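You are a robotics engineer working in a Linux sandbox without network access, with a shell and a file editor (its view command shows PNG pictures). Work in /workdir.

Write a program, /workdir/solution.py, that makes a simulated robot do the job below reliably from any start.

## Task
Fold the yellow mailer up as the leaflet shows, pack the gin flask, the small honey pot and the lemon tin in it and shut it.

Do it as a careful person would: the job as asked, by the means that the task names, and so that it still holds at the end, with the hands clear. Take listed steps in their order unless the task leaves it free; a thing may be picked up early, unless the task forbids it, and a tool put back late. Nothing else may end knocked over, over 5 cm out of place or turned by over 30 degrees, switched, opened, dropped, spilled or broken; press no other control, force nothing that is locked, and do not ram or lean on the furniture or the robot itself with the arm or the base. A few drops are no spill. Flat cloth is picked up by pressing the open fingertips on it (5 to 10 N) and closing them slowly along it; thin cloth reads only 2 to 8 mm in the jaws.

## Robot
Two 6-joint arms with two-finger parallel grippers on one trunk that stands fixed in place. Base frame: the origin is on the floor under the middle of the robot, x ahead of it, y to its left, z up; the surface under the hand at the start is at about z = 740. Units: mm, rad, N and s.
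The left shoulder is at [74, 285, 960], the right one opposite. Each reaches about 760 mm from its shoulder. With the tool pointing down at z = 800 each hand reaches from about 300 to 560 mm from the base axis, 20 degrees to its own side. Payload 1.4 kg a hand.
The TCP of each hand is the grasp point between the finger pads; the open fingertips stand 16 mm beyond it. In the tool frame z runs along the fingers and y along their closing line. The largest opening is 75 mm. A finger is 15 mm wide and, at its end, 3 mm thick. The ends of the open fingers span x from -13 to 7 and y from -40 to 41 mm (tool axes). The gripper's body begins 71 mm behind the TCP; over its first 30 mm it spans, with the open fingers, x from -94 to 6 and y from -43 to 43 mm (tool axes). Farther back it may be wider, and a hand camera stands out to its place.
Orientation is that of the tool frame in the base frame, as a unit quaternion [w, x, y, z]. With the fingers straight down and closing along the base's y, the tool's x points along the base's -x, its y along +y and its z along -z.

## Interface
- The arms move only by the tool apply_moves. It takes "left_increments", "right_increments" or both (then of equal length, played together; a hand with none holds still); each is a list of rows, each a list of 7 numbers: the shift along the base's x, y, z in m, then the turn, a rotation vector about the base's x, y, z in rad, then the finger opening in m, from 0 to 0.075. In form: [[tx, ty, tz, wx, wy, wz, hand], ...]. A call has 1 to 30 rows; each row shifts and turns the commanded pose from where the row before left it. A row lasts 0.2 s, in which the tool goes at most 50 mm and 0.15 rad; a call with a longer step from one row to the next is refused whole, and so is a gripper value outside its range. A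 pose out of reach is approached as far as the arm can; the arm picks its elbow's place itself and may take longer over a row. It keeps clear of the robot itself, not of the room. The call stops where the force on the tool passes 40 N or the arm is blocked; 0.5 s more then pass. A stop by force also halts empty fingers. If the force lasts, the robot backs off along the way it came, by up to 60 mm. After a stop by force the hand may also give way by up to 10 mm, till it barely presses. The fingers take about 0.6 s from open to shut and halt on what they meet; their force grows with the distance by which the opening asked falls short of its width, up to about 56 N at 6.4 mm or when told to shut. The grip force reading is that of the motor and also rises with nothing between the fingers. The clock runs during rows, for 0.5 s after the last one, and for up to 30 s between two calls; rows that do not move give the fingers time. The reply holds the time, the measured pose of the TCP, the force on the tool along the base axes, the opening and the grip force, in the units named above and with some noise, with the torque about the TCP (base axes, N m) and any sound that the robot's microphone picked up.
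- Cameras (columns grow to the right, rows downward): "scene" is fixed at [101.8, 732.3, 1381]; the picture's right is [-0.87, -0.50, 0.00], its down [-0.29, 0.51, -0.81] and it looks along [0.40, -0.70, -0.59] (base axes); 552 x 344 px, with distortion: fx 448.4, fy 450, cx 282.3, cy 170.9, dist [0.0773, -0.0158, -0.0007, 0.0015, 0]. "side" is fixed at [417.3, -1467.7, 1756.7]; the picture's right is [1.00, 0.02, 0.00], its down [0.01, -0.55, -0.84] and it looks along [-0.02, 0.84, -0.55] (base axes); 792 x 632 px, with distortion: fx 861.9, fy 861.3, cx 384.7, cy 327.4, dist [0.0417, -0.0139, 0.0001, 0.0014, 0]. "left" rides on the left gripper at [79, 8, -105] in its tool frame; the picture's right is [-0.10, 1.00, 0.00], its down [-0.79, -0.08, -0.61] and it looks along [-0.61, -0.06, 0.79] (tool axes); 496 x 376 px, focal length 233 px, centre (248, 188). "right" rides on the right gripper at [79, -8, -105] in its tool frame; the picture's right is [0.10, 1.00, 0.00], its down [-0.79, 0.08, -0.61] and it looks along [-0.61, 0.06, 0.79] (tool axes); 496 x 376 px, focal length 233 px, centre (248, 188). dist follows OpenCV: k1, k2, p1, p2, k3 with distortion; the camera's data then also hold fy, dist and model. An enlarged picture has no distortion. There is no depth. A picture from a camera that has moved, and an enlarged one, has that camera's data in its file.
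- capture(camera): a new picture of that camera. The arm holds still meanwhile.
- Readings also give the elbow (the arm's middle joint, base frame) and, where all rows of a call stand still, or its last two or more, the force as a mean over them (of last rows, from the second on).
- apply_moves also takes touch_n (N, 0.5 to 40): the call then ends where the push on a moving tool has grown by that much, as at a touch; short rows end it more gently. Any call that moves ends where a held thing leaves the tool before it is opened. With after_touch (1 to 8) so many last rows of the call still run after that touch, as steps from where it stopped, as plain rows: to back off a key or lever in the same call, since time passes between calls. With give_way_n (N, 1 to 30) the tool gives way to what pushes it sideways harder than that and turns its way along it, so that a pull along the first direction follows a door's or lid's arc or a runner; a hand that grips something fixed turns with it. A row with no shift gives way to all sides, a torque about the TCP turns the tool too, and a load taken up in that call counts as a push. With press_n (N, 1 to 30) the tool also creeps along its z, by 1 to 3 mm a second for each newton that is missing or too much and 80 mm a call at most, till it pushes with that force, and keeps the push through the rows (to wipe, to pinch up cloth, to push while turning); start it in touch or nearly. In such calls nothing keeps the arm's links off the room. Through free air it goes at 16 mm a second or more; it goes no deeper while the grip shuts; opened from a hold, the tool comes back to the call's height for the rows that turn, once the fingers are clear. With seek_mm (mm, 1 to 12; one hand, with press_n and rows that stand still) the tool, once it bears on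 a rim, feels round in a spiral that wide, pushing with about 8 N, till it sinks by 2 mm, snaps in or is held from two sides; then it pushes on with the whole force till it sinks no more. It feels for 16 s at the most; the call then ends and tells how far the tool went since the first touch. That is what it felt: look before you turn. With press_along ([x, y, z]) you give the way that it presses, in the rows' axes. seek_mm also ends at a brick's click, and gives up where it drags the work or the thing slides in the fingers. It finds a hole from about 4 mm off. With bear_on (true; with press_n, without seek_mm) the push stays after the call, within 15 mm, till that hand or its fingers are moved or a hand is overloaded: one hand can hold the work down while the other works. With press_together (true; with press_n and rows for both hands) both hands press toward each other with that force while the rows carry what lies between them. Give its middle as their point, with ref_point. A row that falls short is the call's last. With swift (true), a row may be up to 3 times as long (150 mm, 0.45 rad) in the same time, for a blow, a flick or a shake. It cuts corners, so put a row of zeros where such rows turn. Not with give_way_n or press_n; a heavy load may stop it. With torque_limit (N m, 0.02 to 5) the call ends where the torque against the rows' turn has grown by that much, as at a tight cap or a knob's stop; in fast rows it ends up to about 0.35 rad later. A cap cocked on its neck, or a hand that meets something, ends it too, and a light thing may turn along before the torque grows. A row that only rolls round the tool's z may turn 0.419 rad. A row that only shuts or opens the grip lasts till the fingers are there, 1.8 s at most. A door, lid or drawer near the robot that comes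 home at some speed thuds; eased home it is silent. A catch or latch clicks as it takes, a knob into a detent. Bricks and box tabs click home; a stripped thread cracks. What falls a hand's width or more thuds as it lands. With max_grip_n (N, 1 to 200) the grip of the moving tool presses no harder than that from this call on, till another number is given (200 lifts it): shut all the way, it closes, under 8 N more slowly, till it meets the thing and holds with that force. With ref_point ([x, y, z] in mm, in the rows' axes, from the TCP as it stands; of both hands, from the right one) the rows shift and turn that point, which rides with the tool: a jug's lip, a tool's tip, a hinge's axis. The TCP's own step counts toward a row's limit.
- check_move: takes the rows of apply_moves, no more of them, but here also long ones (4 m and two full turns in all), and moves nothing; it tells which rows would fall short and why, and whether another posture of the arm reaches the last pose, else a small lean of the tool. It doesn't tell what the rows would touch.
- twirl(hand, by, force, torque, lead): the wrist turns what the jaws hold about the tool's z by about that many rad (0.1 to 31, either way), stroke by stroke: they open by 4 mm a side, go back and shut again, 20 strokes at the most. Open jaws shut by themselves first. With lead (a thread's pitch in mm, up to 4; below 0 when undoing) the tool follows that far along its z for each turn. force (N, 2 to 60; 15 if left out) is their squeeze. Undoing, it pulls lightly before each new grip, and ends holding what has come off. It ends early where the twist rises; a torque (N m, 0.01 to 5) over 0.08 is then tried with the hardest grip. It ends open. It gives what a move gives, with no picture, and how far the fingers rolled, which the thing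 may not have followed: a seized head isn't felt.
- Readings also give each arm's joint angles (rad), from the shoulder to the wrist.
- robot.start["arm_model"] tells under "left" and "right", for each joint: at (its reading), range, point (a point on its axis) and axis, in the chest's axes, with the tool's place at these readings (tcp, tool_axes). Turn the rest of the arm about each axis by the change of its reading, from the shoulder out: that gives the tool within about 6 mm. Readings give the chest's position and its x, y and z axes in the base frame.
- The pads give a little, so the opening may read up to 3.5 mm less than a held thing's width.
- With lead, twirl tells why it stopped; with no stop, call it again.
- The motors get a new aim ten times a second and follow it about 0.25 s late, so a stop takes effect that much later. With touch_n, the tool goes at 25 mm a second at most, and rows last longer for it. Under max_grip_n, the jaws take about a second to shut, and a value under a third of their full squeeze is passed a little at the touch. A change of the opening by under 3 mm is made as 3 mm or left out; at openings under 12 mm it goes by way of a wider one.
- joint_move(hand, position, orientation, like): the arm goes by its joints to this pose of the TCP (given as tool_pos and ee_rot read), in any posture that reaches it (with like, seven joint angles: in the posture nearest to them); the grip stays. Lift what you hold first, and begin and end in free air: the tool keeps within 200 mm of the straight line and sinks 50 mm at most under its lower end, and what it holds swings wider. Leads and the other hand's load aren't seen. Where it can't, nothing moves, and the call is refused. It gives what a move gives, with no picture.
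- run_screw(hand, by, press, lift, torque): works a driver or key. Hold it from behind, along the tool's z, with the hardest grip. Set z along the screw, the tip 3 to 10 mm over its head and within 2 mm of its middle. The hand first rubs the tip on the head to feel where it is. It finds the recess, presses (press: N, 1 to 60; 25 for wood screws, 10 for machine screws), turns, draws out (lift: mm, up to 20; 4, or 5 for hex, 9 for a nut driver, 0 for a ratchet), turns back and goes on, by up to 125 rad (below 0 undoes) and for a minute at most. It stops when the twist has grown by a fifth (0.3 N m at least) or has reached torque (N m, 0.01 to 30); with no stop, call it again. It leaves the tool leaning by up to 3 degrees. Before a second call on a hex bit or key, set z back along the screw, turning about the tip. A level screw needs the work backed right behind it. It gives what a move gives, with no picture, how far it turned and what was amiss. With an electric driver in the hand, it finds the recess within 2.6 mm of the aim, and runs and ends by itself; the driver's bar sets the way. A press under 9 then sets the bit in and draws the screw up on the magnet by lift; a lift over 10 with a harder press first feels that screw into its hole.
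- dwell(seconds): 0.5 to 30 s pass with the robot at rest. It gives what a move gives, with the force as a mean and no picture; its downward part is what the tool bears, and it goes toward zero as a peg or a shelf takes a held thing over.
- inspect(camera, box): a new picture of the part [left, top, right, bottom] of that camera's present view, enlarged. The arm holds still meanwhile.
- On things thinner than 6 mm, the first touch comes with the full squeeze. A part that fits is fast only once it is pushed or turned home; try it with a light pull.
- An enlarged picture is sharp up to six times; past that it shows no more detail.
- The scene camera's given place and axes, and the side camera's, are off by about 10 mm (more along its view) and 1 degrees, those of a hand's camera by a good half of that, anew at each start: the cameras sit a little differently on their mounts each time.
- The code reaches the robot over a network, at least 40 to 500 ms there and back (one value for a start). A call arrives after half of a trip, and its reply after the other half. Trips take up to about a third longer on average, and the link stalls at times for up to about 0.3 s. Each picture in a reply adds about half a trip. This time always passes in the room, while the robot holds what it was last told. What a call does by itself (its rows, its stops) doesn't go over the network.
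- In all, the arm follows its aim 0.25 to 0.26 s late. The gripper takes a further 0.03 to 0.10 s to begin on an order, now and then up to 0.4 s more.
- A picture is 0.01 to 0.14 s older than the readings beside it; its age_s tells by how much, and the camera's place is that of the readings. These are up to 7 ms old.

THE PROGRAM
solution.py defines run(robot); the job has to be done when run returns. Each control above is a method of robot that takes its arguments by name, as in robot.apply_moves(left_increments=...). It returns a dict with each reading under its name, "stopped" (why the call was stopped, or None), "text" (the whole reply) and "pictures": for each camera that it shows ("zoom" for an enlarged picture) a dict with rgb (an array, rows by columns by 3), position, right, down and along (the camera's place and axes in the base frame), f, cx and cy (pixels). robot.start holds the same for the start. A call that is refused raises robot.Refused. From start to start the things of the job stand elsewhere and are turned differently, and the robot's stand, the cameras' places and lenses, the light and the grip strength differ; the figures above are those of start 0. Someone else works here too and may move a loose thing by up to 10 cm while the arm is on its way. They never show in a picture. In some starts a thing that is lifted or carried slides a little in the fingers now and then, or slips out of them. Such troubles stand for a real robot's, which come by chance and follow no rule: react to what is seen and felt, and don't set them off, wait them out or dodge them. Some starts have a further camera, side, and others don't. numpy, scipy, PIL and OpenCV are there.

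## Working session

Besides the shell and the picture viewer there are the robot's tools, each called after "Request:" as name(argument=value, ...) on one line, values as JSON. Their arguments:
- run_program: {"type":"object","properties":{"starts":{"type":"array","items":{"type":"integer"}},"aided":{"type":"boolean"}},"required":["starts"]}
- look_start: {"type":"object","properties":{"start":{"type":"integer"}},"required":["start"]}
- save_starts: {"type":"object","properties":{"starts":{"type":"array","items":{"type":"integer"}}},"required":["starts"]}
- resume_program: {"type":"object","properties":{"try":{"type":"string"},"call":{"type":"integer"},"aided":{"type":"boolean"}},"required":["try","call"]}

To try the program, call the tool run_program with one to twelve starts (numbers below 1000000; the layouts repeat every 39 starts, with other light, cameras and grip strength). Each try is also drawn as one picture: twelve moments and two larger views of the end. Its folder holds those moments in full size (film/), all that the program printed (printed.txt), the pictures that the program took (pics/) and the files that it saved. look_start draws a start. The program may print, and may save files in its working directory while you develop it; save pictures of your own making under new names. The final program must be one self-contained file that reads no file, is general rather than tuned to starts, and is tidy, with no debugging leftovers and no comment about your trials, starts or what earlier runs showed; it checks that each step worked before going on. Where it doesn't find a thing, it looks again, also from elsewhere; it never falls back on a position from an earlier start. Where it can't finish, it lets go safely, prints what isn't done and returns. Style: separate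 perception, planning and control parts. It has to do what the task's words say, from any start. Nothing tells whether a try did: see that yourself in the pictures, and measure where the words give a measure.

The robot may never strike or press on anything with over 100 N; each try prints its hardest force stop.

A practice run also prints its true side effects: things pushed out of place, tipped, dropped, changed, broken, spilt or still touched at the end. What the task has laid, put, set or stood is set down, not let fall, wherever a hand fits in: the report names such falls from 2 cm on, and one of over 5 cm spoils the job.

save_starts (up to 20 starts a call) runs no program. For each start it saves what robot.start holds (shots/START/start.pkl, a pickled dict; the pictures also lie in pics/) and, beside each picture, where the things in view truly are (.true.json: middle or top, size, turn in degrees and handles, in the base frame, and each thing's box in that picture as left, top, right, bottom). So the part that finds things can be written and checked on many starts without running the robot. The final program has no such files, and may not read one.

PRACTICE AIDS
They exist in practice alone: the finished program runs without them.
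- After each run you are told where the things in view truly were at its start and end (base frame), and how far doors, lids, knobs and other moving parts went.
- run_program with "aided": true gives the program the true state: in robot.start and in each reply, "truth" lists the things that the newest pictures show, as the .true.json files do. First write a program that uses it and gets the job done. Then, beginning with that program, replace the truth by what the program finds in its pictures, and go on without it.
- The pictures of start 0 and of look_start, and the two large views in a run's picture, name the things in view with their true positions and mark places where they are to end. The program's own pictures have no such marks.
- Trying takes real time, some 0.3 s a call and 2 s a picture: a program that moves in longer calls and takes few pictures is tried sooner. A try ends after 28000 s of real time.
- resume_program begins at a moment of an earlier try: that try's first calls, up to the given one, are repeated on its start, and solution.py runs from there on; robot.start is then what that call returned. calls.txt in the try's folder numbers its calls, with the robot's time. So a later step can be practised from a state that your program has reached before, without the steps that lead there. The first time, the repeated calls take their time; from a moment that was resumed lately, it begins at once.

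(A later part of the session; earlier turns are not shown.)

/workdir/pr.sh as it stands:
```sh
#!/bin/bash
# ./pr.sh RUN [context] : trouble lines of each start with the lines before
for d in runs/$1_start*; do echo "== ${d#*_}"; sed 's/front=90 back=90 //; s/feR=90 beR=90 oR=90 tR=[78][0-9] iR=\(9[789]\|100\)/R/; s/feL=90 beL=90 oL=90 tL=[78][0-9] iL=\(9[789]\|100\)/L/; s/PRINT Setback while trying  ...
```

Request:
run_program(starts=[1,2,4,8,9,19,23,26], aided=true)

```text
start 1: the program ran to its end; ended at 1683 s after 752 calls; force stops 0; side effects: none; picture: runs/124_start1/film.png
truly, at the start (base frame, mm): yellow mailer middle [367.0, -8.0, 741.0], turned -72.0 degrees; gin flask middle [357.0, 418.0, 751.0], turned -175.0 degrees; yellow mailer inside top [371.0, -7.0, 743.0], turned -72.0 degrees; small honey pot middle [506.0, -270.0, 756.0], turned 35.0 degrees; lemon tin middle [581.0, -136.0, 749.0], turned -76.0 degrees; yellow mailer right front ear middle [325.0, -142.0, 741.0], turned to -0.0 degrees (shut 90.0, open 0.0); yellow mailer right wall top middle [415.0, -156.0, 741.0], turned to 0.0 degrees (shut 90.0, open 0.0); yellow mailer right outer wall middle [405.0, -125.0, 741.0], turned to -0.0 degrees (shut 90.0, open 0.0); yellow mailer right inner wall middle [425.0, -186.0, 741.0], turned to 0.0 degrees (shut 90.0, open 0.0); yellow mailer left outer wall middle [329.0, 108.0, 741.0], turned to -0.0 degrees (shut 90.0, open 0.0); yellow mailer left wall top middle [319.0, 139.0, 741.0], turned to 0.0 degrees (shut 90.0, open 0.0); yellow mailer left inner wall middle [310.0, 169.0, 741.0], turned to 0.0 degrees (shut 90.0, open 0.0); yellow mailer left front ear middle [255.0, 74.0, 741.0], turned to -0.0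 degrees (shut 90.0, open 0.0); yellow mailer left back ear middle [410.0, 125.0, 741.0], turned to 0.0 degrees (shut 90.0, open 0.0); yellow mailer front wall middle [289.0, -34.0, 741.0], turned to 0.0 degrees (shut 90.0, open 0.0); yellow mailer right back ear middle [480.0, -91.0, 741.0], turned to 0.0 degrees (shut 90.0, open 0.0)
truly, at the end (base frame, mm): yellow mailer middle [396.0, -8.0, 741.0], turned -94.0 degrees; gin flask middle [422.0, 19.0, 754.0], turned 176.0 degrees; yellow mailer inside top [400.0, -8.0, 743.0], turned -94.0 degrees; small honey pot middle [375.0, 23.0, 759.0], turned 22.0 degrees; lemon tin middle [377.0, -54.0, 752.0], turned -96.0 degrees; yellow mailer right lid wing middle [392.0, -90.0, 826.0], turned to 88.6 degrees (shut 90.0, open 0.0); yellow mailer left lid wing middle [403.0, 74.0, 826.0], turned to 88.5 degrees (shut 90.0, open 0.0); yellow mailer tuck flap middle [359.0, -5.0, 866.0], turned to 80.6 degrees (shut 90.0, open 0.0); yellow mailer right wall top middle [389.0, -98.0, 800.0], turned to 80.6 degrees (shut 90.0, open 0.0); yellow mailer left wall top middle [402.0, 82.0, 800.0], turned to 81.0 degrees (shut 90.0, open 0.0); yellow mailer left front ear middle [371.0, 84.0, 769.0], turned to 89.5 degrees (shut 90.0, open 0.0); yellow mailer right front ear middle [359.0, -96.0, 769.0], turned to 89.5 degrees (shut 90.0, open 0.0); yellow mailer right outer wall middle [389.0, -101.0, 771.0], turned to 89.6 degrees (shut 90.0, open 0.0); yellow mailer right inner wall middle [390.0, -94.0, 772.0], turned to 98.6 degrees (shut 90.0, open 0.0); yellow mailer left outer wall middle [402.0, 86.0, 771.0], turned to 89.6 degrees (shut 90.0, open 0.0); yellow mailer left inner wall middle [402.0, 78.0, 772.0],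 turned to 98.2 degrees (shut 90.0, open 0.0)
truly, parts that move: yellow mailer right front ear turns from 90 (shut) to 0 (open) degrees: -0 at the start, -0 to 172 on the way, 89.5 at the end; yellow mailer right wall top turns from 90 (shut) to 0 (open) degrees: 0 at the start, 0 to 98.8 on the way, 80.6 at the end; yellow mailer right outer wall turns from 90 (shut) to 0 (open) degrees: -0 at the start, -0 to 90.5 on the way, 89.6 at the end; yellow mailer right inner wall turns from 90 (shut) to 0 (open) degrees: 0 at the start, 0 to 108.4 on the way, 98.6 at the end; yellow mailer left outer wall turns from 90 (shut) to 0 (open) degrees: -0 at the start, -0.1 to 90.5 on the way, 89.6 at the end; yellow mailer left wall top turns from 90 (shut) to 0 (open) degrees: 0 at the start, 0 to 99.1 on the way, 81 at the end; yellow mailer left inner wall turns from 90 (shut) to 0 (open) degrees: 0 at the start, 0 to 109.3 on the way, 98.2 at the end; yellow mailer left front ear turns from 90 (shut) to 0 (open) degrees: -0 at the start, -0 to 172 on the way, 89.5 at the end

start 2: the program ran to its end; ended at 1991 s after 819 calls; force stops 0; side effects: none; picture: runs/124_start2/film.png
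truly, at the start (base frame, mm): yellow mailer middle [287.0, -20.0, 741.0], turned -83.0 degrees; gin flask middle [414.0, 304.0, 751.0], turned -98.0 degrees; yellow mailer inside top [291.0, -19.0, 743.0], turned -83.0 degrees; small honey pot middle [298.0, -332.0, 756.0], turned 17.0 degrees; lemon tin middle [546.0, -157.0, 749.0], turned -135.0 degrees; yellow mailer right outer wall middle [301.0, -142.0, 741.0], turned to -0.0 degrees (shut 90.0, open 0.0); yellow mailer right wall top middle [305.0, -174.0, 741.0], turned to 0.0 degrees (shut 90.0, open 0.0); yellow mailer right inner wall middle [309.0, -205.0, 741.0], turned to 0.0 degrees (shut 90.0, open 0.0); yellow mailer right front ear middle [219.0, -142.0, 741.0], turned to -0.0 degrees (shut 90.0, open 0.0); yellow mailer left outer wall middle [272.0, 102.0, 741.0], turned to -0.0 degrees (shut 90.0, open 0.0); yellow mailer left wall top middle [268.0, 134.0, 741.0], turned to 0.0 degrees (shut 90.0, open 0.0); yellow mailer left front ear middle [192.0, 83.0, 741.0], turned to -0.0 degrees (shut 90.0, open 0.0); yellow mailer right back ear middle [381.0, -123.0, 741.0], turned to 0.0 degrees (shut 90.0, open 0.0); yellow mailer left back ear middle [354.0, 103.0, 741.0], turned to 0.0 degrees (shut 90.0, open 0.0); yellow mailer left inner wall middle [264.0, 165.0, 741.0], turned to 0.0 degrees (shut 90.0, open 0.0); yellow mailer front wall middle [205.0, -30.0, 741.0], turned to -0.0 degrees (shut 90.0, open 0.0)
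truly, at the end (base frame, mm): yellow mailer middle [405.0, -11.0, 741.0], turned -92.0 degrees; gin flask middle [431.0, 17.0, 754.0], turned 178.0 degrees; yellow mailer inside top [409.0, -12.0, 743.0], turned -92.0 degrees; small honey pot middle [382.0, 25.0, 759.0], turned -27.0 degrees; lemon tin middle [384.0, -58.0, 752.0], turned -148.0 degrees; yellow mailer right wall top middle [401.0, -102.0, 800.0], turned to 82.5 degrees (shut 90.0, open 0.0); yellow mailer left wall top middle [408.0, 79.0, 800.0], turned to 80.7 degrees (shut 90.0, open 0.0); yellow mailer right lid wing middle [397.0, -94.0, 793.0], turned to 88.5 degrees (shut 90.0, open 0.0); yellow mailer left lid wing middle [404.0, 71.0, 793.0], turned to 88.6 degrees (shut 90.0, open 0.0); yellow mailer right front ear middle [370.0, -100.0, 769.0], turned to 89.5 degrees (shut 90.0, open 0.0); yellow mailer left front ear middle [378.0, 80.0, 769.0], turned to 89.5 degrees (shut 90.0, open 0.0); yellow mailer right outer wall middle [401.0, -105.0, 771.0], turned to 89.6 degrees (shut 90.0, open 0.0); yellow mailer right inner wall middle [401.0, -98.0, 772.0], turned to 96.8 degrees (shut 90.0, open 0.0); yellow mailer left outer wall middle [408.0, 82.0, 771.0], turned to 89.6 degrees (shut 90.0, open 0.0); yellow mailer left inner wall middle [408.0, 75.0, 772.0], turned to 98.5 degrees (shut 90.0, open 0.0); yellow mailer tuck flap middle [355.0, -9.0, 802.0], turned to 101.7 degrees (shut 90.0, open 0.0)
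truly, parts that move: yellow mailer right outer wall turns from 90 (shut) to 0 (open) degrees: -0 at the start, -0 to 90.5 on the way, 89.6 at the end; yellow mailer right wall top turns from 90 (shut) to 0 (open) degrees: 0 at the start, 0 to 99.2 on the way, 82.5 at the end; yellow mailer right inner wall turns from 90 (shut) to 0 (open) degrees: 0 at the start, 0 to 107 on the way, 96.8 at the end; yellow mailer right front ear turns from 90 (shut) to 0 (open) degrees: -0 at the start, -0 to 172 on the way, 89.5 at the end; yellow mailer left outer wall turns from 90 (shut) to 0 (open) degrees: -0 at the start, -0 to 90.5 on the way, 89.6 at the end; yellow mailer left wall top turns from 90 (shut) to 0 (open) degrees: 0 at the start, 0 to 99.1 on the way, 80.7 at the end; yellow mailer left front ear turns from 90 (shut) to 0 (open) degrees: -0 at the start, -0 to 172 on the way, 89.5 at the end; yellow mailer right back ear turns from 90 (shut) to 0 (open) degrees: 0 at the start, 0 to 172 on the way, 89.5 at the end

start 4: the program ran to its end; ended at 1917 s after 799 calls; force stops 1, the hardest at 40 N; side effects: none; picture: runs/124_start4/film.png
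truly, at the start (base frame, mm): yellow mailer middle [461.0, -142.0, 741.0], turned -77.0 degrees; gin flask middle [354.0, 108.0, 751.0], turned -19.0 degrees; yellow mailer inside top [465.0, -141.0, 743.0], turned -77.0 degrees; small honey pot middle [589.0, -407.0, 756.0], turned 69.0 degrees; lemon tin middle [344.0, -404.0, 749.0], turned -134.0 degrees; yellow mailer left front ear middle [355.0, -50.0, 741.0], turned to -0.0 degrees (shut 90.0, open 0.0); yellow mailer left wall top middle [425.0, 9.0, 741.0], turned to 0.0 degrees (shut 90.0, open 0.0); yellow mailer left inner wall middle [418.0, 40.0, 741.0], turned to 0.0 degrees (shut 90.0, open 0.0); yellow mailer left outer wall middle [432.0, -22.0, 741.0], turned to -0.0 degrees (shut 90.0, open 0.0); yellow mailer front wall middle [380.0, -161.0, 741.0], turned to 0.0 degrees (shut 90.0, open 0.0); yellow mailer right front ear middle [407.0, -271.0, 741.0], turned to -0.0 degrees (shut 90.0, open 0.0); yellow mailer left back ear middle [514.0, -12.0, 741.0], turned to 0.0 degrees (shut 90.0, open 0.0); yellow mailer right outer wall middle [489.0, -261.0, 741.0], turned to -0.0 degrees (shut 90.0, open 0.0); yellow mailer right wall top middle [496.0, -292.0, 741.0], turned to 0.0 degrees (shut 90.0, open 0.0); yellow mailer right inner wall middle [504.0, -323.0, 741.0], turned to 0.0 degrees (shut 90.0, open 0.0); yellow mailer back wall middle [542.0, -122.0, 741.0], turned to -0.0 degrees (shut 90.0, open 0.0)
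truly, at the end (base frame, mm): yellow mailer middle [403.0, -5.0, 741.0], turned -92.0 degrees; gin flask middle [426.0, 22.0, 754.0], turned 174.0 degrees; yellow mailer inside top [407.0, -5.0, 743.0], turned -92.0 degrees; small honey pot middle [376.0, 33.0, 759.0], turned 49.0 degrees; lemon tin middle [385.0, -53.0, 752.0], turned -152.0 degrees; yellow mailer right wall top middle [399.0, -95.0, 800.0], turned to 80.2 degrees (shut 90.0, open 0.0); yellow mailer left wall top middle [406.0, 85.0, 800.0], turned to 80.1 degrees (shut 90.0, open 0.0); yellow mailer right lid wing middle [395.0, -87.0, 793.0], turned to 88.5 degrees (shut 90.0, open 0.0); yellow mailer left lid wing middle [402.0, 78.0, 793.0], turned to 88.6 degrees (shut 90.0, open 0.0); yellow mailer right front ear middle [369.0, -94.0, 769.0], turned to 89.5 degrees (shut 90.0, open 0.0); yellow mailer left front ear middle [376.0, 86.0, 769.0], turned to 89.5 degrees (shut 90.0, open 0.0); yellow mailer right outer wall middle [399.0, -98.0, 771.0], turned to 89.6 degrees (shut 90.0, open 0.0); yellow mailer right inner wall middle [399.0, -91.0, 772.0], turned to 99.0 degrees (shut 90.0, open 0.0); yellow mailer left outer wall middle [407.0, 88.0, 771.0], turned to 89.6 degrees (shut 90.0, open 0.0); yellow mailer left inner wall middle [406.0, 81.0, 772.0], turned to 99.0 degrees (shut 90.0, open 0.0); yellow mailer right back ear middle [429.0, -96.0, 769.0], turned to 89.5 degrees (shut 90.0, open 0.0)
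truly, parts that move: yellow mailer left front ear turns from 90 (shut) to 0 (open) degrees: -0 at the start, -0 to 172 on the way, 89.5 at the end; yellow mailer left wall top turns from 90 (shut) to 0 (open) degrees: 0 at the start, 0 to 98.5 on the way, 80.1 at the end; yellow mailer left inner wall turns from 90 (shut) to 0 (open) degrees: 0 at the start, 0 to 106.5 on the way, 99 at the end; yellow mailer left outer wall turns from 90 (shut) to 0 (open) degrees: -0 at the start, -0.1 to 90.5 on the way, 89.6 at the end; yellow mailer front wall turns from 90 (shut) to 0 (open) degrees: 0 at the start, 0 to 92.6 on the way, 89.4 at the end; yellow mailer right front ear turns from 90 (shut) to 0 (open) degrees: -0 at the start, -0 to 172 on the way, 89.5 at the end; yellow mailer left back ear turns from 90 (shut) to 0 (open) degrees: 0 at the start, 0 to 172 on the way, 89.5 at the end; yellow mailer right outer wall turns from 90 (shut) to 0 (open) degrees: -0 at the start, -0 to 90.4 on the way, 89.6 at the end

start 8: the program ran to its end; ended at 1772 s after 784 calls; force stops 0; side effects: none; picture: runs/124_start8/film.png
truly, at the start (base frame, mm): yellow mailer middle [417.0, -54.0, 741.0], turned -100.0 degrees; gin flask middle [462.0, 353.0, 751.0], turned -76.0 degrees; yellow mailer inside top [421.0, -54.0, 743.0], turned -100.0 degrees; small honey pot middle [307.0, -256.0, 756.0], turned -70.0 degrees; lemon tin middle [510.0, -301.0, 749.0], turned 97.0 degrees; yellow mailer left front ear middle [356.0, 72.0, 741.0], turned to -0.0 degrees (shut 90.0, open 0.0); yellow mailer left outer wall middle [438.0, 67.0, 741.0], turned to -0.0 degrees (shut 90.0, open 0.0); yellow mailer left wall top middle [443.0, 99.0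, 741.0], turned to 0.0 degrees (shut 90.0, open 0.0); yellow mailer left inner wall middle [449.0, 130.0, 741.0], turned to 0.0 degrees (shut 90.0, open 0.0); yellow mailer front wall middle [336.0, -40.0, 741.0], turned to 0.0 degrees (shut 90.0, open 0.0); yellow mailer right front ear middle [318.0, -152.0, 741.0], turned to -0.0 degrees (shut 90.0, open 0.0); yellow mailer left back ear middle [517.0, 45.0, 741.0], turned to 0.0 degrees (shut 90.0, open 0.0); yellow mailer right wall top middle [391.0, -206.0, 741.0], turned to 0.0 degrees (shut 90.0, open 0.0); yellow mailer right outer wall middle [397.0, -174.0, 741.0], turned to -0.0 degrees (shut 90.0, open 0.0); yellow mailer right inner wall middle [386.0, -238.0, 741.0], turned to 0.0 degrees (shut 90.0, open 0.0); yellow mailer back wall middle [499.0, -68.0, 741.0], turned to -0.0 degrees (shut 90.0, open 0.0)
truly, at the end (base frame, mm): yellow mailer middle [404.0, -3.0, 741.0], turned -93.0 degrees; gin flask middle [429.0, 24.0, 754.0], turned 177.0 degrees; yellow mailer inside top [408.0, -4.0, 743.0], turned -93.0 degrees; small honey pot middle [381.0, 36.0, 759.0], turned -87.0 degrees; lemon tin middle [383.0, -50.0, 752.0], turned 77.0 degrees; yellow mailer right lid wing middle [400.0, -86.0, 824.0], turned to 89.4 degrees (shut 90.0, open 0.0); yellow mailer left lid wing middle [410.0, 79.0, 824.0], turned to 89.0 degrees (shut 90.0, open 0.0); yellow mailer tuck flap middle [364.0, -1.0, 864.0], turned to 79.1 degrees (shut 90.0, open 0.0); yellow mailer right wall top middle [398.0, -93.0, 800.0], turned to 80.7 degrees (shut 90.0, open 0.0); yellow mailer left wall top middle [409.0, 87.0, 800.0], turned to 81.0 degrees (shut 90.0, open 0.0); yellow mailer right front ear middle [368.0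, -92.0, 769.0], turned to 89.5 degrees (shut 90.0, open 0.0); yellow mailer left front ear middle [379.0, 88.0, 769.0], turned to 89.5 degrees (shut 90.0, open 0.0); yellow mailer right outer wall middle [398.0, -97.0, 771.0], turned to 89.6 degrees (shut 90.0, open 0.0); yellow mailer right inner wall middle [398.0, -90.0, 772.0], turned to 98.5 degrees (shut 90.0, open 0.0); yellow mailer lid middle [421.0, -4.0, 838.0], turned to 41.0 degrees (shut 90.0, open 0.0); yellow mailer left outer wall middle [409.0, 90.0, 771.0], turned to 89.6 degrees (shut 90.0, open 0.0)
truly, parts that move: yellow mailer left front ear turns from 90 (shut) to 0 (open) degrees: -0 at the start, -0 to 172 on the way, 89.5 at the end; yellow mailer left outer wall turns from 90 (shut) to 0 (open) degrees: -0 at the start, -0 to 90.5 on the way, 89.6 at the end; yellow mailer left wall top turns from 90 (shut) to 0 (open) degrees: 0 at the start, 0 to 99.2 on the way, 81 at the end; yellow mailer left inner wall turns from 90 (shut) to 0 (open) degrees: 0 at the start, 0 to 108.3 on the way, 98.2 at the end; yellow mailer front wall turns from 90 (shut) to 0 (open) degrees: 0 at the start, -0.2 to 92.6 on the way, 89.7 at the end; yellow mailer right front ear turns from 90 (shut) to 0 (open) degrees: -0 at the start, -0 to 172 on the way, 89.5 at the end; yellow mailer left back ear turns from 90 (shut) to 0 (open) degrees: 0 at the start, 0 to 172 on the way, 89.5 at the end; yellow mailer right wall top turns from 90 (shut) to 0 (open) degrees: 0 at the start, 0 to 99 on the way, 80.7 at the end

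start 9: the program ran to its end; ended at 1485 s after 659 calls; force stops 0; side effects: none; picture: runs/124_start9/film.png
truly, at the start (base frame, mm): yellow mailer middle [410.0, 96.0, 741.0], turned -109.0 degrees; gin flask middle [415.0, 417.0, 751.0], turned 67.0 degrees; yellow mailer inside top [414.0, 95.0, 743.0], turned -109.0 degrees; small honey pot middle [317.0, -305.0, 756.0], turned -50.0 degrees; lemon tin middle [332.0, -223.0, 749.0], turned 72.0 degrees; yellow mailer front wall middle [332.0, 123.0, 741.0], turned to 0.0 degrees (shut 90.0, open 0.0); yellow mailer left front ear middle [370.0, 230.0, 741.0], turned to -0.0 degrees (shut 90.0, open 0.0); yellow mailer left outer wall middle [450.0, 212.0, 741.0], turned to -0.0 degrees (shut 90.0, open 0.0); yellow mailer left wall top middle [461.0, 242.0, 741.0], turned to 0.0 degrees (shut 90.0, open 0.0); yellow mailer left inner wall middle [471.0, 272.0, 741.0], turned to 0.0 degrees (shut 90.0, open 0.0); yellow mailer back wall middle [489.0, 69.0, 741.0], turned to -0.0 degrees (shut 90.0, open 0.0); yellow mailer right front ear middle [296.0, 15.0, 741.0], turned to -0.0 degrees (shut 90.0, open 0.0); yellow mailer left back ear middle [524.0, 177.0, 741.0], turned to 0.0 degrees (shut 90.0, open 0.0); yellow mailer right inner wall middle [349.0, -80.0, 741.0], turned to 0.0 degrees (shut 90.0, open 0.0); yellow mailer right wall top middle [359.0, -50.0, 741.0], turned to 0.0 degrees (shut 90.0, open 0.0); yellow mailer right outer wall middle [370.0, -20.0, 741.0], turned to -0.0 degrees (shut 90.0, open 0.0)
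truly, at the end (base frame, mm): yellow mailer middle [366.0, -10.0, 741.0], turned -87.0 degrees; gin flask middle [387.0, -22.0, 754.0], turned 3.0 degrees; yellow mailer inside top [370.0, -10.0, 743.0], turned -87.0 degrees; small honey pot middle [340.0, -51.0, 759.0], turned -62.0 degrees; lemon tin middle [341.0, 34.0, 752.0], turned 60.0 degrees; yellow mailer left lid wing middle [377.0, 72.0, 842.0], turned to 91.4 degrees (shut 90.0, open 0.0); yellow mailer right lid wing middle [384.0, -92.0, 842.0], turned to 88.1 degrees (shut 90.0, open 0.0); yellow mailer tuck flap middle [357.0, -10.0, 894.0], turned to 77.5 degrees (shut 90.0, open 0.0); yellow mailer left wall top middle [362.0, 80.0, 800.0], turned to 80.0 degrees (shut 90.0, open 0.0); yellow mailer right wall top middle [370.0, -100.0, 800.0], turned to 80.6 degrees (shut 90.0, open 0.0); yellow mailer left front ear middle [331.0, 79.0, 769.0], turned to 89.5 degrees (shut 90.0, open 0.0); yellow mailer right front ear middle [340.0, -101.0, 769.0], turned to 89.5 degrees (shut 90.0, open 0.0); yellow mailer left outer wall middle [361.0, 84.0, 771.0], turned to 89.6 degrees (shut 90.0, open 0.0); yellow mailer left inner wall middle [362.0, 76.0, 772.0], turned to 99.2 degrees (shut 90.0, open 0.0); yellow mailer lid middle [401.0, -8.0, 849.0], turned to 20.3 degrees (shut 90.0, open 0.0); yellow mailer right outer wall middle [370.0, -103.0, 771.0], turned to 89.6 degrees (shut 90.0, open 0.0)
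truly, parts that move: yellow mailer front wall turns from 90 (shut) to 0 (open) degrees: 0 at the start, 0 to 92.6 on the way, 89.7 at the end; yellow mailer left front ear turns from 90 (shut) to 0 (open) degrees: -0 at the start, -0 to 172 on the way, 89.5 at the end; yellow mailer left outer wall turns from 90 (shut) to 0 (open) degrees: -0 at the start, -0.1 to 90.5 on the way, 89.6 at the end; yellow mailer left wall top turns from 90 (shut) to 0 (open) degrees: 0 at the start, 0 to 99 on the way, 80 at the end; yellow mailer left inner wall turns from 90 (shut) to 0 (open) degrees: 0 at the start, 0 to 109.7 on the way, 99.2 at the end; yellow mailer back wall turns from 90 (shut) to 0 (open) degrees: -0 at the start, -0 to 91.3 on the way, 90.4 at the end; yellow mailer right front ear turns from 90 (shut) to 0 (open) degrees: -0 at the start, -0 to 172 on the way, 89.5 at the end; yellow mailer left back ear turns from 90 (shut) to 0 (open) degrees: 0 at the start, 0 to 172 on the way, 89.5 at the end

start 19: the program ran to its end; ended at 1804 s after 798 calls; force stops 0; side effects: none; picture: runs/124_start19/film.png
truly, at the start (base frame, mm): yellow mailer middle [440.0, 28.0, 741.0], turned 144.0 degrees; gin flask middle [418.0, 396.0, 751.0], turned -13.0 degrees; yellow mailer inside top [438.0, 24.0, 743.0], turned 144.0 degrees; small honey pot middle [588.0, -256.0, 756.0], turned 159.0 degrees; lemon tin middle [471.0, -347.0, 749.0], turned 143.0 degrees; yellow mailer tuck flap middle [299.0, -169.0, 741.0], turned to -0.0 degrees (shut 90.0, open 0.0); yellow mailer lid middle [344.0, -106.0, 741.0], turned to -0.0 degrees (shut 90.0, open 0.0); yellow mailer right lid wing middle [260.0, -46.0, 741.0], turned to 0.0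 degrees (shut 90.0, open 0.0); yellow mailer right inner wall middle [288.0, 136.0, 741.0], turned to 0.0 degrees (shut 90.0, open 0.0); yellow mailer left lid wing middle [427.0, -167.0, 741.0], turned to 0.0 degrees (shut 90.0, open 0.0); yellow mailer right wall top middle [314.0, 118.0, 741.0], turned to 0.0 degrees (shut 90.0, open 0.0); yellow mailer right back ear middle [300.0, 28.0, 741.0], turned to 0.0 degrees (shut 90.0, open 0.0); yellow mailer right outer wall middle [341.0, 99.0, 741.0], turned to -0.0 degrees (shut 90.0, open 0.0); yellow mailer back wall middle [391.0, -40.0, 741.0], turned to -0.0 degrees (shut 90.0, open 0.0); yellow mailer right front ear middle [395.0, 160.0, 741.0], turned to -0.0 degrees (shut 90.0, open 0.0); yellow mailer left back ear middle [485.0, -105.0, 741.0], turned to 0.0 degrees (shut 90.0, open 0.0)
truly, at the end (base frame, mm): yellow mailer middle [420.0, -7.0, 741.0], turned -92.0 degrees; gin flask middle [445.0, 19.0, 754.0], turned 177.0 degrees; yellow mailer inside top [424.0, -7.0, 743.0], turned -92.0 degrees; small honey pot middle [398.0, 31.0, 759.0], turned 138.0 degrees; lemon tin middle [401.0, -52.0, 752.0], turned 127.0 degrees; yellow mailer right lid wing middle [417.0, -89.0, 819.0], turned to 88.8 degrees (shut 90.0, open 0.0); yellow mailer left lid wing middle [422.0, 75.0, 819.0], turned to 88.8 degrees (shut 90.0, open 0.0); yellow mailer tuck flap middle [370.0, -5.0, 860.0], turned to 60.7 degrees (shut 90.0, open 0.0); yellow mailer right wall top middle [417.0, -97.0, 800.0], turned to 81.6 degrees (shut 90.0, open 0.0); yellow mailer left wall top middle [423.0, 83.0, 800.0], turned to 81.2 degrees (shut 90.0, open 0.0); yellow mailer right front ear middle [388.0, -96.0, 769.0], turned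 to 89.5 degrees (shut 90.0, open 0.0); yellow mailer left front ear middle [394.0, 84.0, 769.0], turned to 89.5 degrees (shut 90.0, open 0.0); yellow mailer right outer wall middle [417.0, -101.0, 771.0], turned to 89.6 degrees (shut 90.0, open 0.0); yellow mailer left outer wall middle [424.0, 86.0, 771.0], turned to 89.6 degrees (shut 90.0, open 0.0); yellow mailer left inner wall middle [423.0, 79.0, 772.0], turned to 98.0 degrees (shut 90.0, open 0.0); yellow mailer lid middle [434.0, -8.0, 834.0], turned to 47.6 degrees (shut 90.0, open 0.0)
truly, parts that move: yellow mailer tuck flap turns from 90 (shut) to 0 (open) degrees: -0 at the start, -0 to 125.9 on the way, 60.7 at the end; yellow mailer lid turns from 90 (shut) to 0 (open) degrees: -0 at the start, -1.2 to 85.7 on the way, 47.6 at the end; yellow mailer right lid wing turns from 90 (shut) to 0 (open) degrees: 0 at the start, 0 to 172 on the way, 88.8 at the end; yellow mailer right inner wall turns from 90 (shut) to 0 (open) degrees: 0 at the start, 0 to 105.4 on the way, 97.7 at the end; yellow mailer left lid wing turns from 90 (shut) to 0 (open) degrees: 0 at the start, -1.4 to 172 on the way, 88.8 at the end; yellow mailer right wall top turns from 90 (shut) to 0 (open) degrees: 0 at the start, 0 to 98.9 on the way, 81.6 at the end; yellow mailer right back ear turns from 90 (shut) to 0 (open) degrees: 0 at the start, 0 to 172 on the way, 89.5 at the end; yellow mailer right outer wall turns from 90 (shut) to 0 (open) degrees: -0 at the start, -0 to 90.5 on the way, 89.6 at the end

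start 23: the program ran to its end; ended at 1804 s after 809 calls; force stops 1, the hardest at 40 N; side effects: none; picture: runs/124_start23/film.png
truly, at the start (base frame, mm): yellow mailer middle [393.0, -169.0, 741.0], turned 8.0 degrees; gin flask middle [443.0, 370.0, 751.0], turned 154.0 degrees; yellow mailer inside top [392.0, -165.0, 743.0], turned 8.0 degrees; small honey pot middle [570.0, -225.0, 756.0], turned 102.0 degrees; lemon tin middle [413.0, -420.0, 749.0], turned 49.0 degrees; yellow mailer left front ear middle [292.0, -266.0, 741.0], turned to -0.0 degrees (shut 90.0, open 0.0); yellow mailer left outer wall middle [271.0, -186.0, 741.0], turned to -0.0 degrees (shut 90.0, open 0.0); yellow mailer left wall top middle [239.0, -191.0, 741.0], turned to -0.0 degrees (shut 90.0, open 0.0); yellow mailer front wall middle [404.0, -251.0, 741.0], turned to 0.0 degrees (shut 90.0, open 0.0); yellow mailer left inner wall middle [208.0, -195.0, 741.0], turned to -0.0 degrees (shut 90.0, open 0.0); yellow mailer left back ear middle [269.0, -104.0, 741.0], turned to 0.0 degrees (shut 90.0, open 0.0); yellow mailer left lid wing middle [267.0, -20.0, 741.0], turned to 0.0 degrees (shut 90.0, open 0.0); yellow mailer tuck flap middle [358.0, 71.0, 741.0], turned to -0.0 degrees (shut 90.0, open 0.0); yellow mailer back wall middle [381.0, -87.0, 741.0], turned to -0.0 degrees (shut 90.0, open 0.0); yellow mailer lid middle [369.0, -6.0, 741.0], turned to -0.0 degrees (shut 90.0, open 0.0); yellow mailer right front ear middle [517.0, -234.0, 741.0], turned to -0.0 degrees (shut 90.0, open 0.0)
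truly, at the end (base frame, mm): yellow mailer middle [420.0, -3.0, 741.0], turned -88.0 degrees; gin flask middle [441.0, -17.0, 754.0], turned 0.0 degrees; yellow mailer inside top [424.0, -3.0, 743.0], turned -88.0 degrees; small honey pot middle [394.0, -40.0, 759.0], turned 90.0 degrees; lemon tin middle [394.0, 42.0, 752.0], turned 37.0 degrees; yellow mailer right lid wing middle [422.0, -86.0, 819.0], turned to 88.8 degrees (shut 90.0, open 0.0); yellow mailer left lid wing middle [416.0, 77.0, 819.0], turned to 93.6 degrees (shut 90.0, open 0.0); yellow mailer tuck flap middle [371.0, -5.0, 858.0], turned to 66.7 degrees (shut 90.0, open 0.0); yellow mailer left wall top middle [417.0, 87.0, 800.0], turned to 80.4 degrees (shut 90.0, open 0.0); yellow mailer right wall top middle [423.0, -93.0, 800.0], turned to 80.2 degrees (shut 90.0, open 0.0); yellow mailer right front ear middle [393.0, -94.0, 769.0], turned to 89.5 degrees (shut 90.0, open 0.0); yellow mailer left front ear middle [387.0, 86.0, 769.0], turned to 89.5 degrees (shut 90.0, open 0.0); yellow mailer right outer wall middle [423.0, -97.0, 771.0], turned to 89.6 degrees (shut 90.0, open 0.0); yellow mailer left outer wall middle [417.0, 90.0, 771.0], turned to 89.6 degrees (shut 90.0, open 0.0); yellow mailer right inner wall middle [423.0, -90.0, 772.0], turned to 98.9 degrees (shut 90.0, open 0.0); yellow mailer left inner wall middle [417.0, 83.0, 772.0], turned to 98.8 degrees (shut 90.0, open 0.0)
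truly, parts that move: yellow mailer left front ear turns from 90 (shut) to 0 (open) degrees: -0 at the start, -0 to 172 on the way, 89.5 at the end; yellow mailer left outer wall turns from 90 (shut) to 0 (open) degrees: -0 at the start, -0.1 to 90.5 on the way, 89.6 at the end; yellow mailer left wall top turns from 90 (shut) to 0 (open) degrees: -0 at the start, -0 to 99.3 on the way, 80.4 at the end; yellow mailer front wall turns from 90 (shut) to 0 (open) degrees: 0 at the start, -0.3 to 92.5 on the way, 90.8 at the end; yellow mailer left inner wall turns from 90 (shut) to 0 (open) degrees: -0 at the start, -0 to 106.4 on the way, 98.8 at the end; yellow mailer left back ear turns from 90 (shut) to 0 (open) degrees: 0 at the start, 0 to 172 on the way, 89.5 at the end; yellow mailer left lid wing turns from 90 (shut) to 0 (open) degrees: 0 at the start, 0 to 172 on the way, 93.6 at the end; yellow mailer tuck flap turns from 90 (shut) to 0 (open) degrees: -0 at the start, -0 to 133.4 on the way, 66.7 at the end

start 26: the program ran to its end; ended at 1683 s after 736 calls; force stops 0; side effects: none; picture: runs/124_start26/film.png
truly, at the start (base frame, mm): yellow mailer middle [440.0, -12.0, 741.0], turned -90.0 degrees; gin flask middle [458.0, 438.0, 751.0], turned 159.0 degrees; yellow mailer inside top [444.0, -12.0, 743.0], turned -90.0 degrees; small honey pot middle [481.0, -294.0, 756.0], turned 135.0 degrees; lemon tin middle [652.0, -184.0, 749.0], turned -98.0 degrees; yellow mailer right front ear middle [359.0, -126.0, 741.0], turned to -0.0 degrees (shut 90.0, open 0.0); yellow mailer left front ear middle [357.0, 101.0, 741.0], turned to -0.0 degrees (shut 90.0, open 0.0); yellow mailer right outer wall middle [441.0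, -135.0, 741.0], turned to -0.0 degrees (shut 90.0, open 0.0); yellow mailer right wall top middle [441.0, -167.0, 741.0], turned to 0.0 degrees (shut 90.0, open 0.0); yellow mailer front wall middle [357.0, -13.0, 741.0], turned to -0.0 degrees (shut 90.0, open 0.0); yellow mailer right inner wall middle [441.0, -199.0, 741.0], turned to 0.0 degrees (shut 90.0, open 0.0); yellow mailer left outer wall middle [439.0, 110.0, 741.0], turned to -0.0 degrees (shut 90.0, open 0.0); yellow mailer left wall top middle [439.0, 143.0, 741.0], turned to 0.0 degrees (shut 90.0, open 0.0); yellow mailer left inner wall middle [439.0, 175.0, 741.0], turned to 0.0 degrees (shut 90.0, open 0.0); yellow mailer right back ear middle [522.0, -125.0, 741.0], turned to 0.0 degrees (shut 90.0, open 0.0); yellow mailer back wall middle [523.0, -12.0, 741.0], turned to -0.0 degrees (shut 90.0, open 0.0)
truly, at the end (base frame, mm): yellow mailer middle [404.0, 2.0, 741.0], turned -90.0 degrees; gin flask middle [423.0, -15.0, 754.0], turned -2.0 degrees; yellow mailer inside top [408.0, 2.0, 743.0], turned -90.0 degrees; small honey pot middle [375.0, -35.0, 759.0], turned 118.0 degrees; lemon tin middle [381.0, 50.0, 752.0], turned -113.0 degrees; yellow mailer left lid wing middle [403.0, 85.0, 819.0], turned to 88.8 degrees (shut 90.0, open 0.0); yellow mailer right lid wing middle [403.0, -80.0, 819.0], turned to 88.8 degrees (shut 90.0, open 0.0); yellow mailer left wall top middle [404.0, 92.0, 800.0], turned to 81.9 degrees (shut 90.0, open 0.0); yellow mailer right wall top middle [404.0, -88.0, 800.0], turned to 82.0 degrees (shut 90.0, open 0.0); yellow mailer tuck flap middle [355.0, 2.0, 858.0], turned to 66.3 degrees (shut 90.0, open 0.0); yellow mailer left front ear middle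 [374.0, 92.0, 769.0], turned to 89.5 degrees (shut 90.0, open 0.0); yellow mailer right front ear middle [375.0, -88.0, 769.0], turned to 89.5 degrees (shut 90.0, open 0.0); yellow mailer left outer wall middle [404.0, 96.0, 771.0], turned to 89.6 degrees (shut 90.0, open 0.0); yellow mailer right outer wall middle [404.0, -91.0, 771.0], turned to 89.6 degrees (shut 90.0, open 0.0); yellow mailer left inner wall middle [404.0, 89.0, 772.0], turned to 97.3 degrees (shut 90.0, open 0.0); yellow mailer right inner wall middle [404.0, -84.0, 772.0], turned to 97.2 degrees (shut 90.0, open 0.0)
truly, parts that move: yellow mailer right front ear turns from 90 (shut) to 0 (open) degrees: -0 at the start, -0 to 172 on the way, 89.5 at the end; yellow mailer left front ear turns from 90 (shut) to 0 (open) degrees: -0 at the start, -0 to 172 on the way, 89.5 at the end; yellow mailer right outer wall turns from 90 (shut) to 0 (open) degrees: -0 at the start, -0 to 90.5 on the way, 89.6 at the end; yellow mailer right wall top turns from 90 (shut) to 0 (open) degrees: 0 at the start, 0 to 99 on the way, 82 at the end; yellow mailer front wall turns from 90 (shut) to 0 (open) degrees: -0 at the start, -0.1 to 92.5 on the way, 90.8 at the end; yellow mailer right inner wall turns from 90 (shut) to 0 (open) degrees: 0 at the start, 0 to 112.6 on the way, 97.2 at the end; yellow mailer left outer wall turns from 90 (shut) to 0 (open) degrees: -0 at the start, -0 to 90.5 on the way, 89.6 at the end; yellow mailer left wall top turns from 90 (shut) to 0 (open) degrees: 0 at the start, 0 to 98.8 on the way, 81.9 at the end
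```

```bash
cd /workdir; ./pr.sh 124 1 140 | head -120
```

```text
== start1
279 DO lock_first_side s=1 s=[(45, 43), (52, 90)] s=25 0.2s
329 STOP in row 2 (right hand): the held thing left the tool; the commanded  [] squeeze_side:2166<roll_side:2154<lock_first_side:2188
 712 v174 STOCK q0.99 [399.  -6. -93.] err[ 3.3 -2.4 -0.2]  | lid=39 tuck=81 wR=89 wL=88 flask[-29.  24.  12.]y-0 pot[-29. -23.  18.] tin[ 4
! shut the lid: no way was found to shut the lid.
   at ['plan:101', 'plan:2575', 'plan_work:2547', 'require:1631'] front=90 back=91 lid=39 tuck=81 R wR=89 L wL=88
 722 v176 STOCK q0.99 [399.  -6. -93.] err[ 3.3 -2.2 -0.1]  | lid=39 tuck=81 wR=89 wL=88 flask[-29.  24.  12.]y-0 pot[-29. -23.  18.] tin[ 4
! shut the lid: no way was found to shut the lid.
   at ['plan:101', 'plan:2575', 'plan_work:2547', 'require:1631'] front=90 back=91 lid=39 tuck=81 R wR=89 L wL=88
 732 v178 STOCK q0.99 [399.  -6. -93.] err[ 3.2 -2.4 -0.2]  | lid=39 tuck=81 wR=89 wL=88 flask[-29.  24.  12.]y-0 pot[-29. -23.  18.] tin[ 4
! shut the lid: no way was found to shut the lid.
   at ['plan:101', 'plan:2575', 'plan_work:2547', 'require:1631'] front=90 back=91 lid=39 tuck=81 R wR=89 L wL=88
 742 v180 STOCK q0.99 [399.  -6. -93.] err[ 3.1 -2.3 -0.2]  | lid=39 tuck=81 wR=89 wL=88 flask[-29.  24.  12.]y-0 pot[-29. -23.  18.] tin[ 4
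! shut the lid: no way was found to shut the lid.
   at ['plan:101', 'plan:2575', 'plan_work:2547', 'require:1631'] front=90 back=91 lid=39 tuck=81 R wR=89 L wL=88
 752 v182 STOCK q0.99 [399.  -6. -93.] err[ 3.3 -2.5 -0.1]  | lid=39 tuck=81 wR=89 wL=88 flask[-29.  24.  12.]y-0 pot[-29. -23.  18.] tin[ 4
END calls 752 cpu 40 clock None
== start19
 758 v184 STOCK q0.99 [403.   5. 269.] err[-0.2  0.8  0.1]  | lid=48 tuck=61 wR=89 wL=89 flask[-27.  24.  12.]y-1 pot[-37. -23.  18.] tin[ 4
! shut the lid: no way was found to shut the lid.
   at ['plan:101', 'plan:2575', 'plan_work:2547', 'require:1631'] front=91 back=91 lid=48 tuck=61 R wR=89 L wL=89
 768 v186 STOCK q0.99 [403.   5. 269.] err[-0.3  0.7  0.1]  | lid=48 tuck=61 wR=89 wL=89 flask[-27.  24.  12.]y-1 pot[-37. -23.  18.] tin[ 4
! shut the lid: no way was found to shut the lid.
   at ['plan:101', 'plan:2575', 'plan_work:2547', 'require:1631'] front=91 back=91 lid=48 tuck=61 R wR=89 L wL=89
 778 v188 STOCK q0.99 [403.   5. 269.] err[-0.3  0.6  0.1]  | lid=48 tuck=61 wR=89 wL=89 flask[-27.  24.  12.]y-1 pot[-37. -23.  18.] tin[ 4
! shut the lid: no way was found to shut the lid.
   at ['plan:101', 'plan:2575', 'plan_work:2547', 'require:1631'] front=91 back=91 lid=48 tuck=61 R wR=89 L wL=89
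 788 v190 STOCK q0.99 [403.   5. 269.] err[-0.1  0.7  0.1]  | lid=48 tuck=61 wR=89 wL=89 flask[-27.  24.  12.]y-1 pot[-37. -23.  18.] tin[ 4
! shut the lid: no way was found to shut the lid.
   at ['plan:101', 'plan:2575', 'plan_work:2547', 'require:1631'] front=91 back=91 lid=48 tuck=61 R wR=89 L wL=89
 798 v192 STOCK q0.99 [403.   5. 269.] err[-0.1  0.7  0.1]  | lid=48 tuck=61 wR=89 wL=89 flask[-27.  24.  12.]y-1 pot[-37. -23.  18.] tin[ 4
END calls 798 cpu 44 clock None
== start2
225 DO lock_first_side s=1 s=[(45, 43), (52, 90)] s=25 0.3s
279 STOP in row 2 (right hand): the held thing left the tool; the commanded  [] squeeze_side:2165<roll_side:2154<lock_first_side:2188
 819 v183 STOCK q0.99 [407.  -3. -91.] err[ 0.4 -1.  -0.3] tuck=107/102 | lid=73 tuck=102 wR=88 wL=89 flask[-29.  25.  12.]y0 pot[-35. -24. 
PRINT Not done: shutting the lid.
END calls 819 cpu 41 clock None
== start23
186 DO crease_ear s=1 e=1 f=1 w=1 p=0 0.1s
189 STOP in row 5 (left hand): the force on the tool passed its limit at 40  [] press_base:1966<crease_ear:1997
525 DO make_room s=-1 p=10 0.0s
! make room before the flask: there is no gap before the flask.
   at ['make_room:2262', 'require:1631'] front=89 back=90 R L
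 779 v164 STOCK q0.98 [407.  -2. -89.] err[-1.5 -2.4 -0.1]  | lid=47 tuck=67 wR=89 wL=94 flask[15. 21. 12.]y178 pot[ 36. -27.  18.] tin[-46.
! shut the lid: no way was found to shut the lid.
   at ['plan:101', 'plan:2575', 'plan_work:2547', 'require:1631'] front=91 back=91 lid=47 tuck=67 R wR=89 L wL=94
 789 v166 STOCK q0.99 [407.  -2. -88.] err[-1.8 -2.4  0. ]  | lid=47 tuck=67 wR=89 wL=94 flask[15. 21. 12.]y178 pot[ 36. -27.  18.] tin[-46.
! shut the lid: no way was found to shut the lid.
   at ['plan:101', 'plan:2575', 'plan_work:2547', 'require:1631'] front=91 back=91 lid=47 tuck=67 R wR=89 L wL=94
 799 v168 STOCK q0.99 [407.  -2. -88.] err[-1.9 -2.5  0.1]  | lid=47 tuck=67 wR=89 wL=94 flask[15. 21. 12.]y178 pot[ 36. -27.  18.] tin[-46.
! shut the lid: no way was found to shut the lid.
   at ['plan:101', 'plan:2575', 'plan_work:2547', 'require:1631'] front=91 back=91 lid=47 tuck=67 R wR=89 L wL=94
 809 v170 STOCK q0.98 [407.  -2. -88.] err[-1.8 -2.5  0.1]  | lid=47 tuck=67 wR=89 wL=94 flask[15. 21. 12.]y178 pot[ 36. -27.  18.] tin[-46.
END calls 809 cpu 46 clock None
== start26
334 DO lock_second_side s=-1 0.2s
368 STOP in row 2 (left hand): the held thing left the tool; the commanded p [] squeeze_side:2165<roll_side:2154<lock_second_side:2203
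370 STOP in row 2 (left hand): the held thing left the tool; the commanded p [] squeeze_side:2166<roll_side:2154<lock_second_side:2203
 696 v154 STOCK q0.99 [408.   3. -89.] err[1.4 0.4 0.3]  | lid=47 tuck=66 wR=89 wL=89 flask[17. 19. 12.]y178 pot[ 37. -29.  18.] tin[-48. -2
! shut the lid: no way was found to shut the lid.
   at ['plan:101', 'plan:2575', 'plan_work:2547', 'require:1631'] front=91 back=91 lid=47 tuck=66 R wR=89 L wL=89
 706 v156 STOCK q0.99 [408.   3. -89.] err[1.5 0.4 0.4]  | lid=47 tuck=66 wR=89 wL=89 flask[17. 19. 12.]y178 pot[ 37. -29.  18.] tin[-48. -2
! shut the lid: no way was found to shut the lid.
   at ['plan:101', 'plan:2575', 'plan_work:2547', 'require:1631'] front=91 back=91 lid=47 tuck=66 R wR=89 L wL=89
 716 v158 STOCK q0.99 [408.   3. -89.] err[1.5 0.3 0.3]  | lid=47 tuck=66 wR=89 wL=89 flask[17. 19. 12.]y178 pot[ 37. -29.  18.] tin[-48. -2
! shut the lid: no way was found to shut the lid.
   at ['plan:101', 'plan:2575', 'plan_work:2547', 'require:1631'] front=91 back=91 lid=47 tuck=66 R wR=89 L wL=89
 726 v160 STOCK q0.99 [408.   3. -89.] err[1.5 0.4 0.4]  | lid=47 tuck=66 wR=89 wL=89 flask[17. 19. 12.]y178 pot[ 37. -29.  18.] tin[-48. -2
! shut the lid: no way was found to shut the lid.
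   at ['plan:101', 'plan:2575', 'plan_work:2547', 'require:1631'] front=91 back=91 lid=47 tuck=66 R wR=89 L wL=89
 736 v162 STOCK q0.99 [408.   3. -89.] err[1.6 0.3 0.4]  | lid=47 tuck=66 wR=89 wL=89 flask[17. 19. 12.]y178 pot[ 37. -29.  18.] tin[-48. -2
END calls 736 cpu 37 clock None
== start4
211 DO lock_first_side s=1 s=[(45, 43), (52, 90)] s=25 0.2s
261 STOP in row 2 (right hand): the held thing left the tool; the commanded  [] squeeze_side:2166<roll_side:2154<lock_first_side:2188
262 STOP in row 3 (right hand): the held thing left the tool; the commanded  [] squeeze_side:2166<roll_side:2154<lock_first_side:2188
  299 v69 look pinch_side r q0.57/241 d[ 1.2  1.2 -0.2] tip[0. 0. 0.] err[0.2 0.4 0.1] 
311 STOP in row 6 (left hand): the force on the tool passed its limit at 40  [] crease_side:2124<lock_second_side:2202
328 STOP in row 2 (left hand): the held thing left the tool; the commanded p [] squeeze_side:2166<roll_side:2154<lock_second_side:2203
  373 v81 look stow l q0.47/51 d[ 1.7 -0.7  0.4] tip[0. 0. 0.] err[0.  0.3 1. ] 
! pack the flask: the flask does not get down to the floor of the mailer.
   at ['pack_flask:2247', 'stow:2234'] front=89 back=89 R L
 799 v169 STOCK q0.96 [403.  -5. -92.] err[-3.  -0.3  0. ]  | lid=73 tuck=102 wR=88 wL=89 flask[-28.  22.  12.]y-4 pot[-37. -28.  18.] tin[ 
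PRINT Not done: shutting the lid.
END calls 799 cpu 39 clock None
== start8
 744 v183 STOCK q0.99 [398.  -3. -93.] err[ 3.4 -1.1 -0.5]  | lid=41 tuck=79 wR=89 wL=89 flask[-28.  23.  12.]y0 pot[-38. -25.  18.] tin[ 48
! shut the lid: no way was found to shut the lid.
   at ['plan:101', 'plan:2575', 'plan_work:2547', 'require:1631'] front=90 back=91 lid=41 tuck=79 R wR=89 L wL=89
 754 v185 STOCK q0.99 [398.  -3. -93.] err[ 3.4 -1.2 -0.4]  | lid=41 tuck=79 wR=89 wL=89 flask[-28.  23.  12.]y0 pot[-38. -25.  18.] tin[ 48
! shut the lid: no way was found to shut the lid.
   at ['plan:101', 'plan:2575', 'plan_work:2547', 'require:1631'] front=90 back=91 lid=41 tuck=79 R wR=89 L wL=89
 764 v187 STOCK q0.99 [398.  -3. -93.] err[ 3.5 -1.2 -0.4]  | lid=41 tuck=79 wR=89 wL=89 flask[-28.  23.  12.]y0 pot[-38. -25.  18.] tin[ 48
! shut the lid: no way was found to shut the lid.
   at ['plan:101', 'plan:2575', 'plan_work:2547', 'require:1631'] front=90 back=91 lid=41 tuck=79 R wR=89 L wL=89
 774 v189 STOCK q0.99 [398.  -3. -93.] err[ 3.4 -1.1 -0.4]  | lid=41 tuck=79 wR=89 wL=89 flask[-28.  23.  12.]y0 pot[-38. -25.  18.] tin[ 48
! shut the lid: no way was found to shut the lid.
   at ['plan:101', 'plan:2575', 'plan_work:2547', 'require:1631'] front=90 back=91 lid=41 tuck=79 R wR=89 L wL=89
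 784 v191 STOCK q0.99 [398.  -3. -93.] err[ 3.4 -1.3 -0.4]  | lid=41 tuck=79 wR=89 wL=89 flask[-28.  23.  12.]y0 pot[-38. -25.  18.] tin[ 48
END calls 784 cpu 40 clock None
== start9
 619 v118 STOCK q0.98 [360. -12. -88.] err[-1.5 -1.5 -0.2]  | lid=20 tuck=78 wR=88 wL=91 flask[13. 20. 12.]y-180 pot[ 40. -28.  18.] tin[-45
! shut the lid: no way was found to shut the lid.
   at ['plan:101', 'plan:2575', 'plan_work:2547', 'require:1631'] lid=20 tuck=78 R wR=88 L wL=91
 629 v120 STOCK q0.98 [359. -13. -88.] err[-0.5 -1.9 -0.1]  | lid=20 tuck=78 wR=88 wL=91 flask[13. 20. 12.]y-180 pot[ 40. -28.  18.] tin[-45
! shut the lid: no way was found to shut the lid.
   at ['plan:101', 'plan:2575', 'plan_work:2547', 'require:1631'] lid=20 tuck=78 R wR=88 L wL=91
 639 v122 STOCK q0.99 [359. -13. -88.] err[-0.6 -2.  -0. ]  | lid=20 tuck=78 wR=88 wL=91 flask[13. 20. 12.]y-180 pot[ 40. -28.  18.] tin[-45
! shut the lid: no way was found to shut the lid.
   at ['plan:101', 'plan:2575', 'plan_work:2547', 'require:1631'] lid=20 tuck=78 R wR=88 L wL=91
 649 v124 STOCK q0.99 [359. -13. -88.] err[-0.5 -2.1 -0.1]  | lid=20 tuck=78 wR=88 wL=91 flask[13. 20. 12.]y-180 pot[ 40. -28.  18.] tin[-45
! shut the lid: no way was found to shut the lid.
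   at ['plan:101', 'plan:2575', 'plan_work:2547', 'require:1631'] lid=20 tuck=78 R wR=88 L wL=91
 659 v126 STOCK q0.99 [359. -13. -88.] err[-0.8 -1.9 -0. ]  | lid=20 tuck=78 wR=88 wL=91 flask[13. 20. 12.]y-180 pot[ 40. -28.  18.] tin[-45
END calls 659 cpu 34 clock None
```

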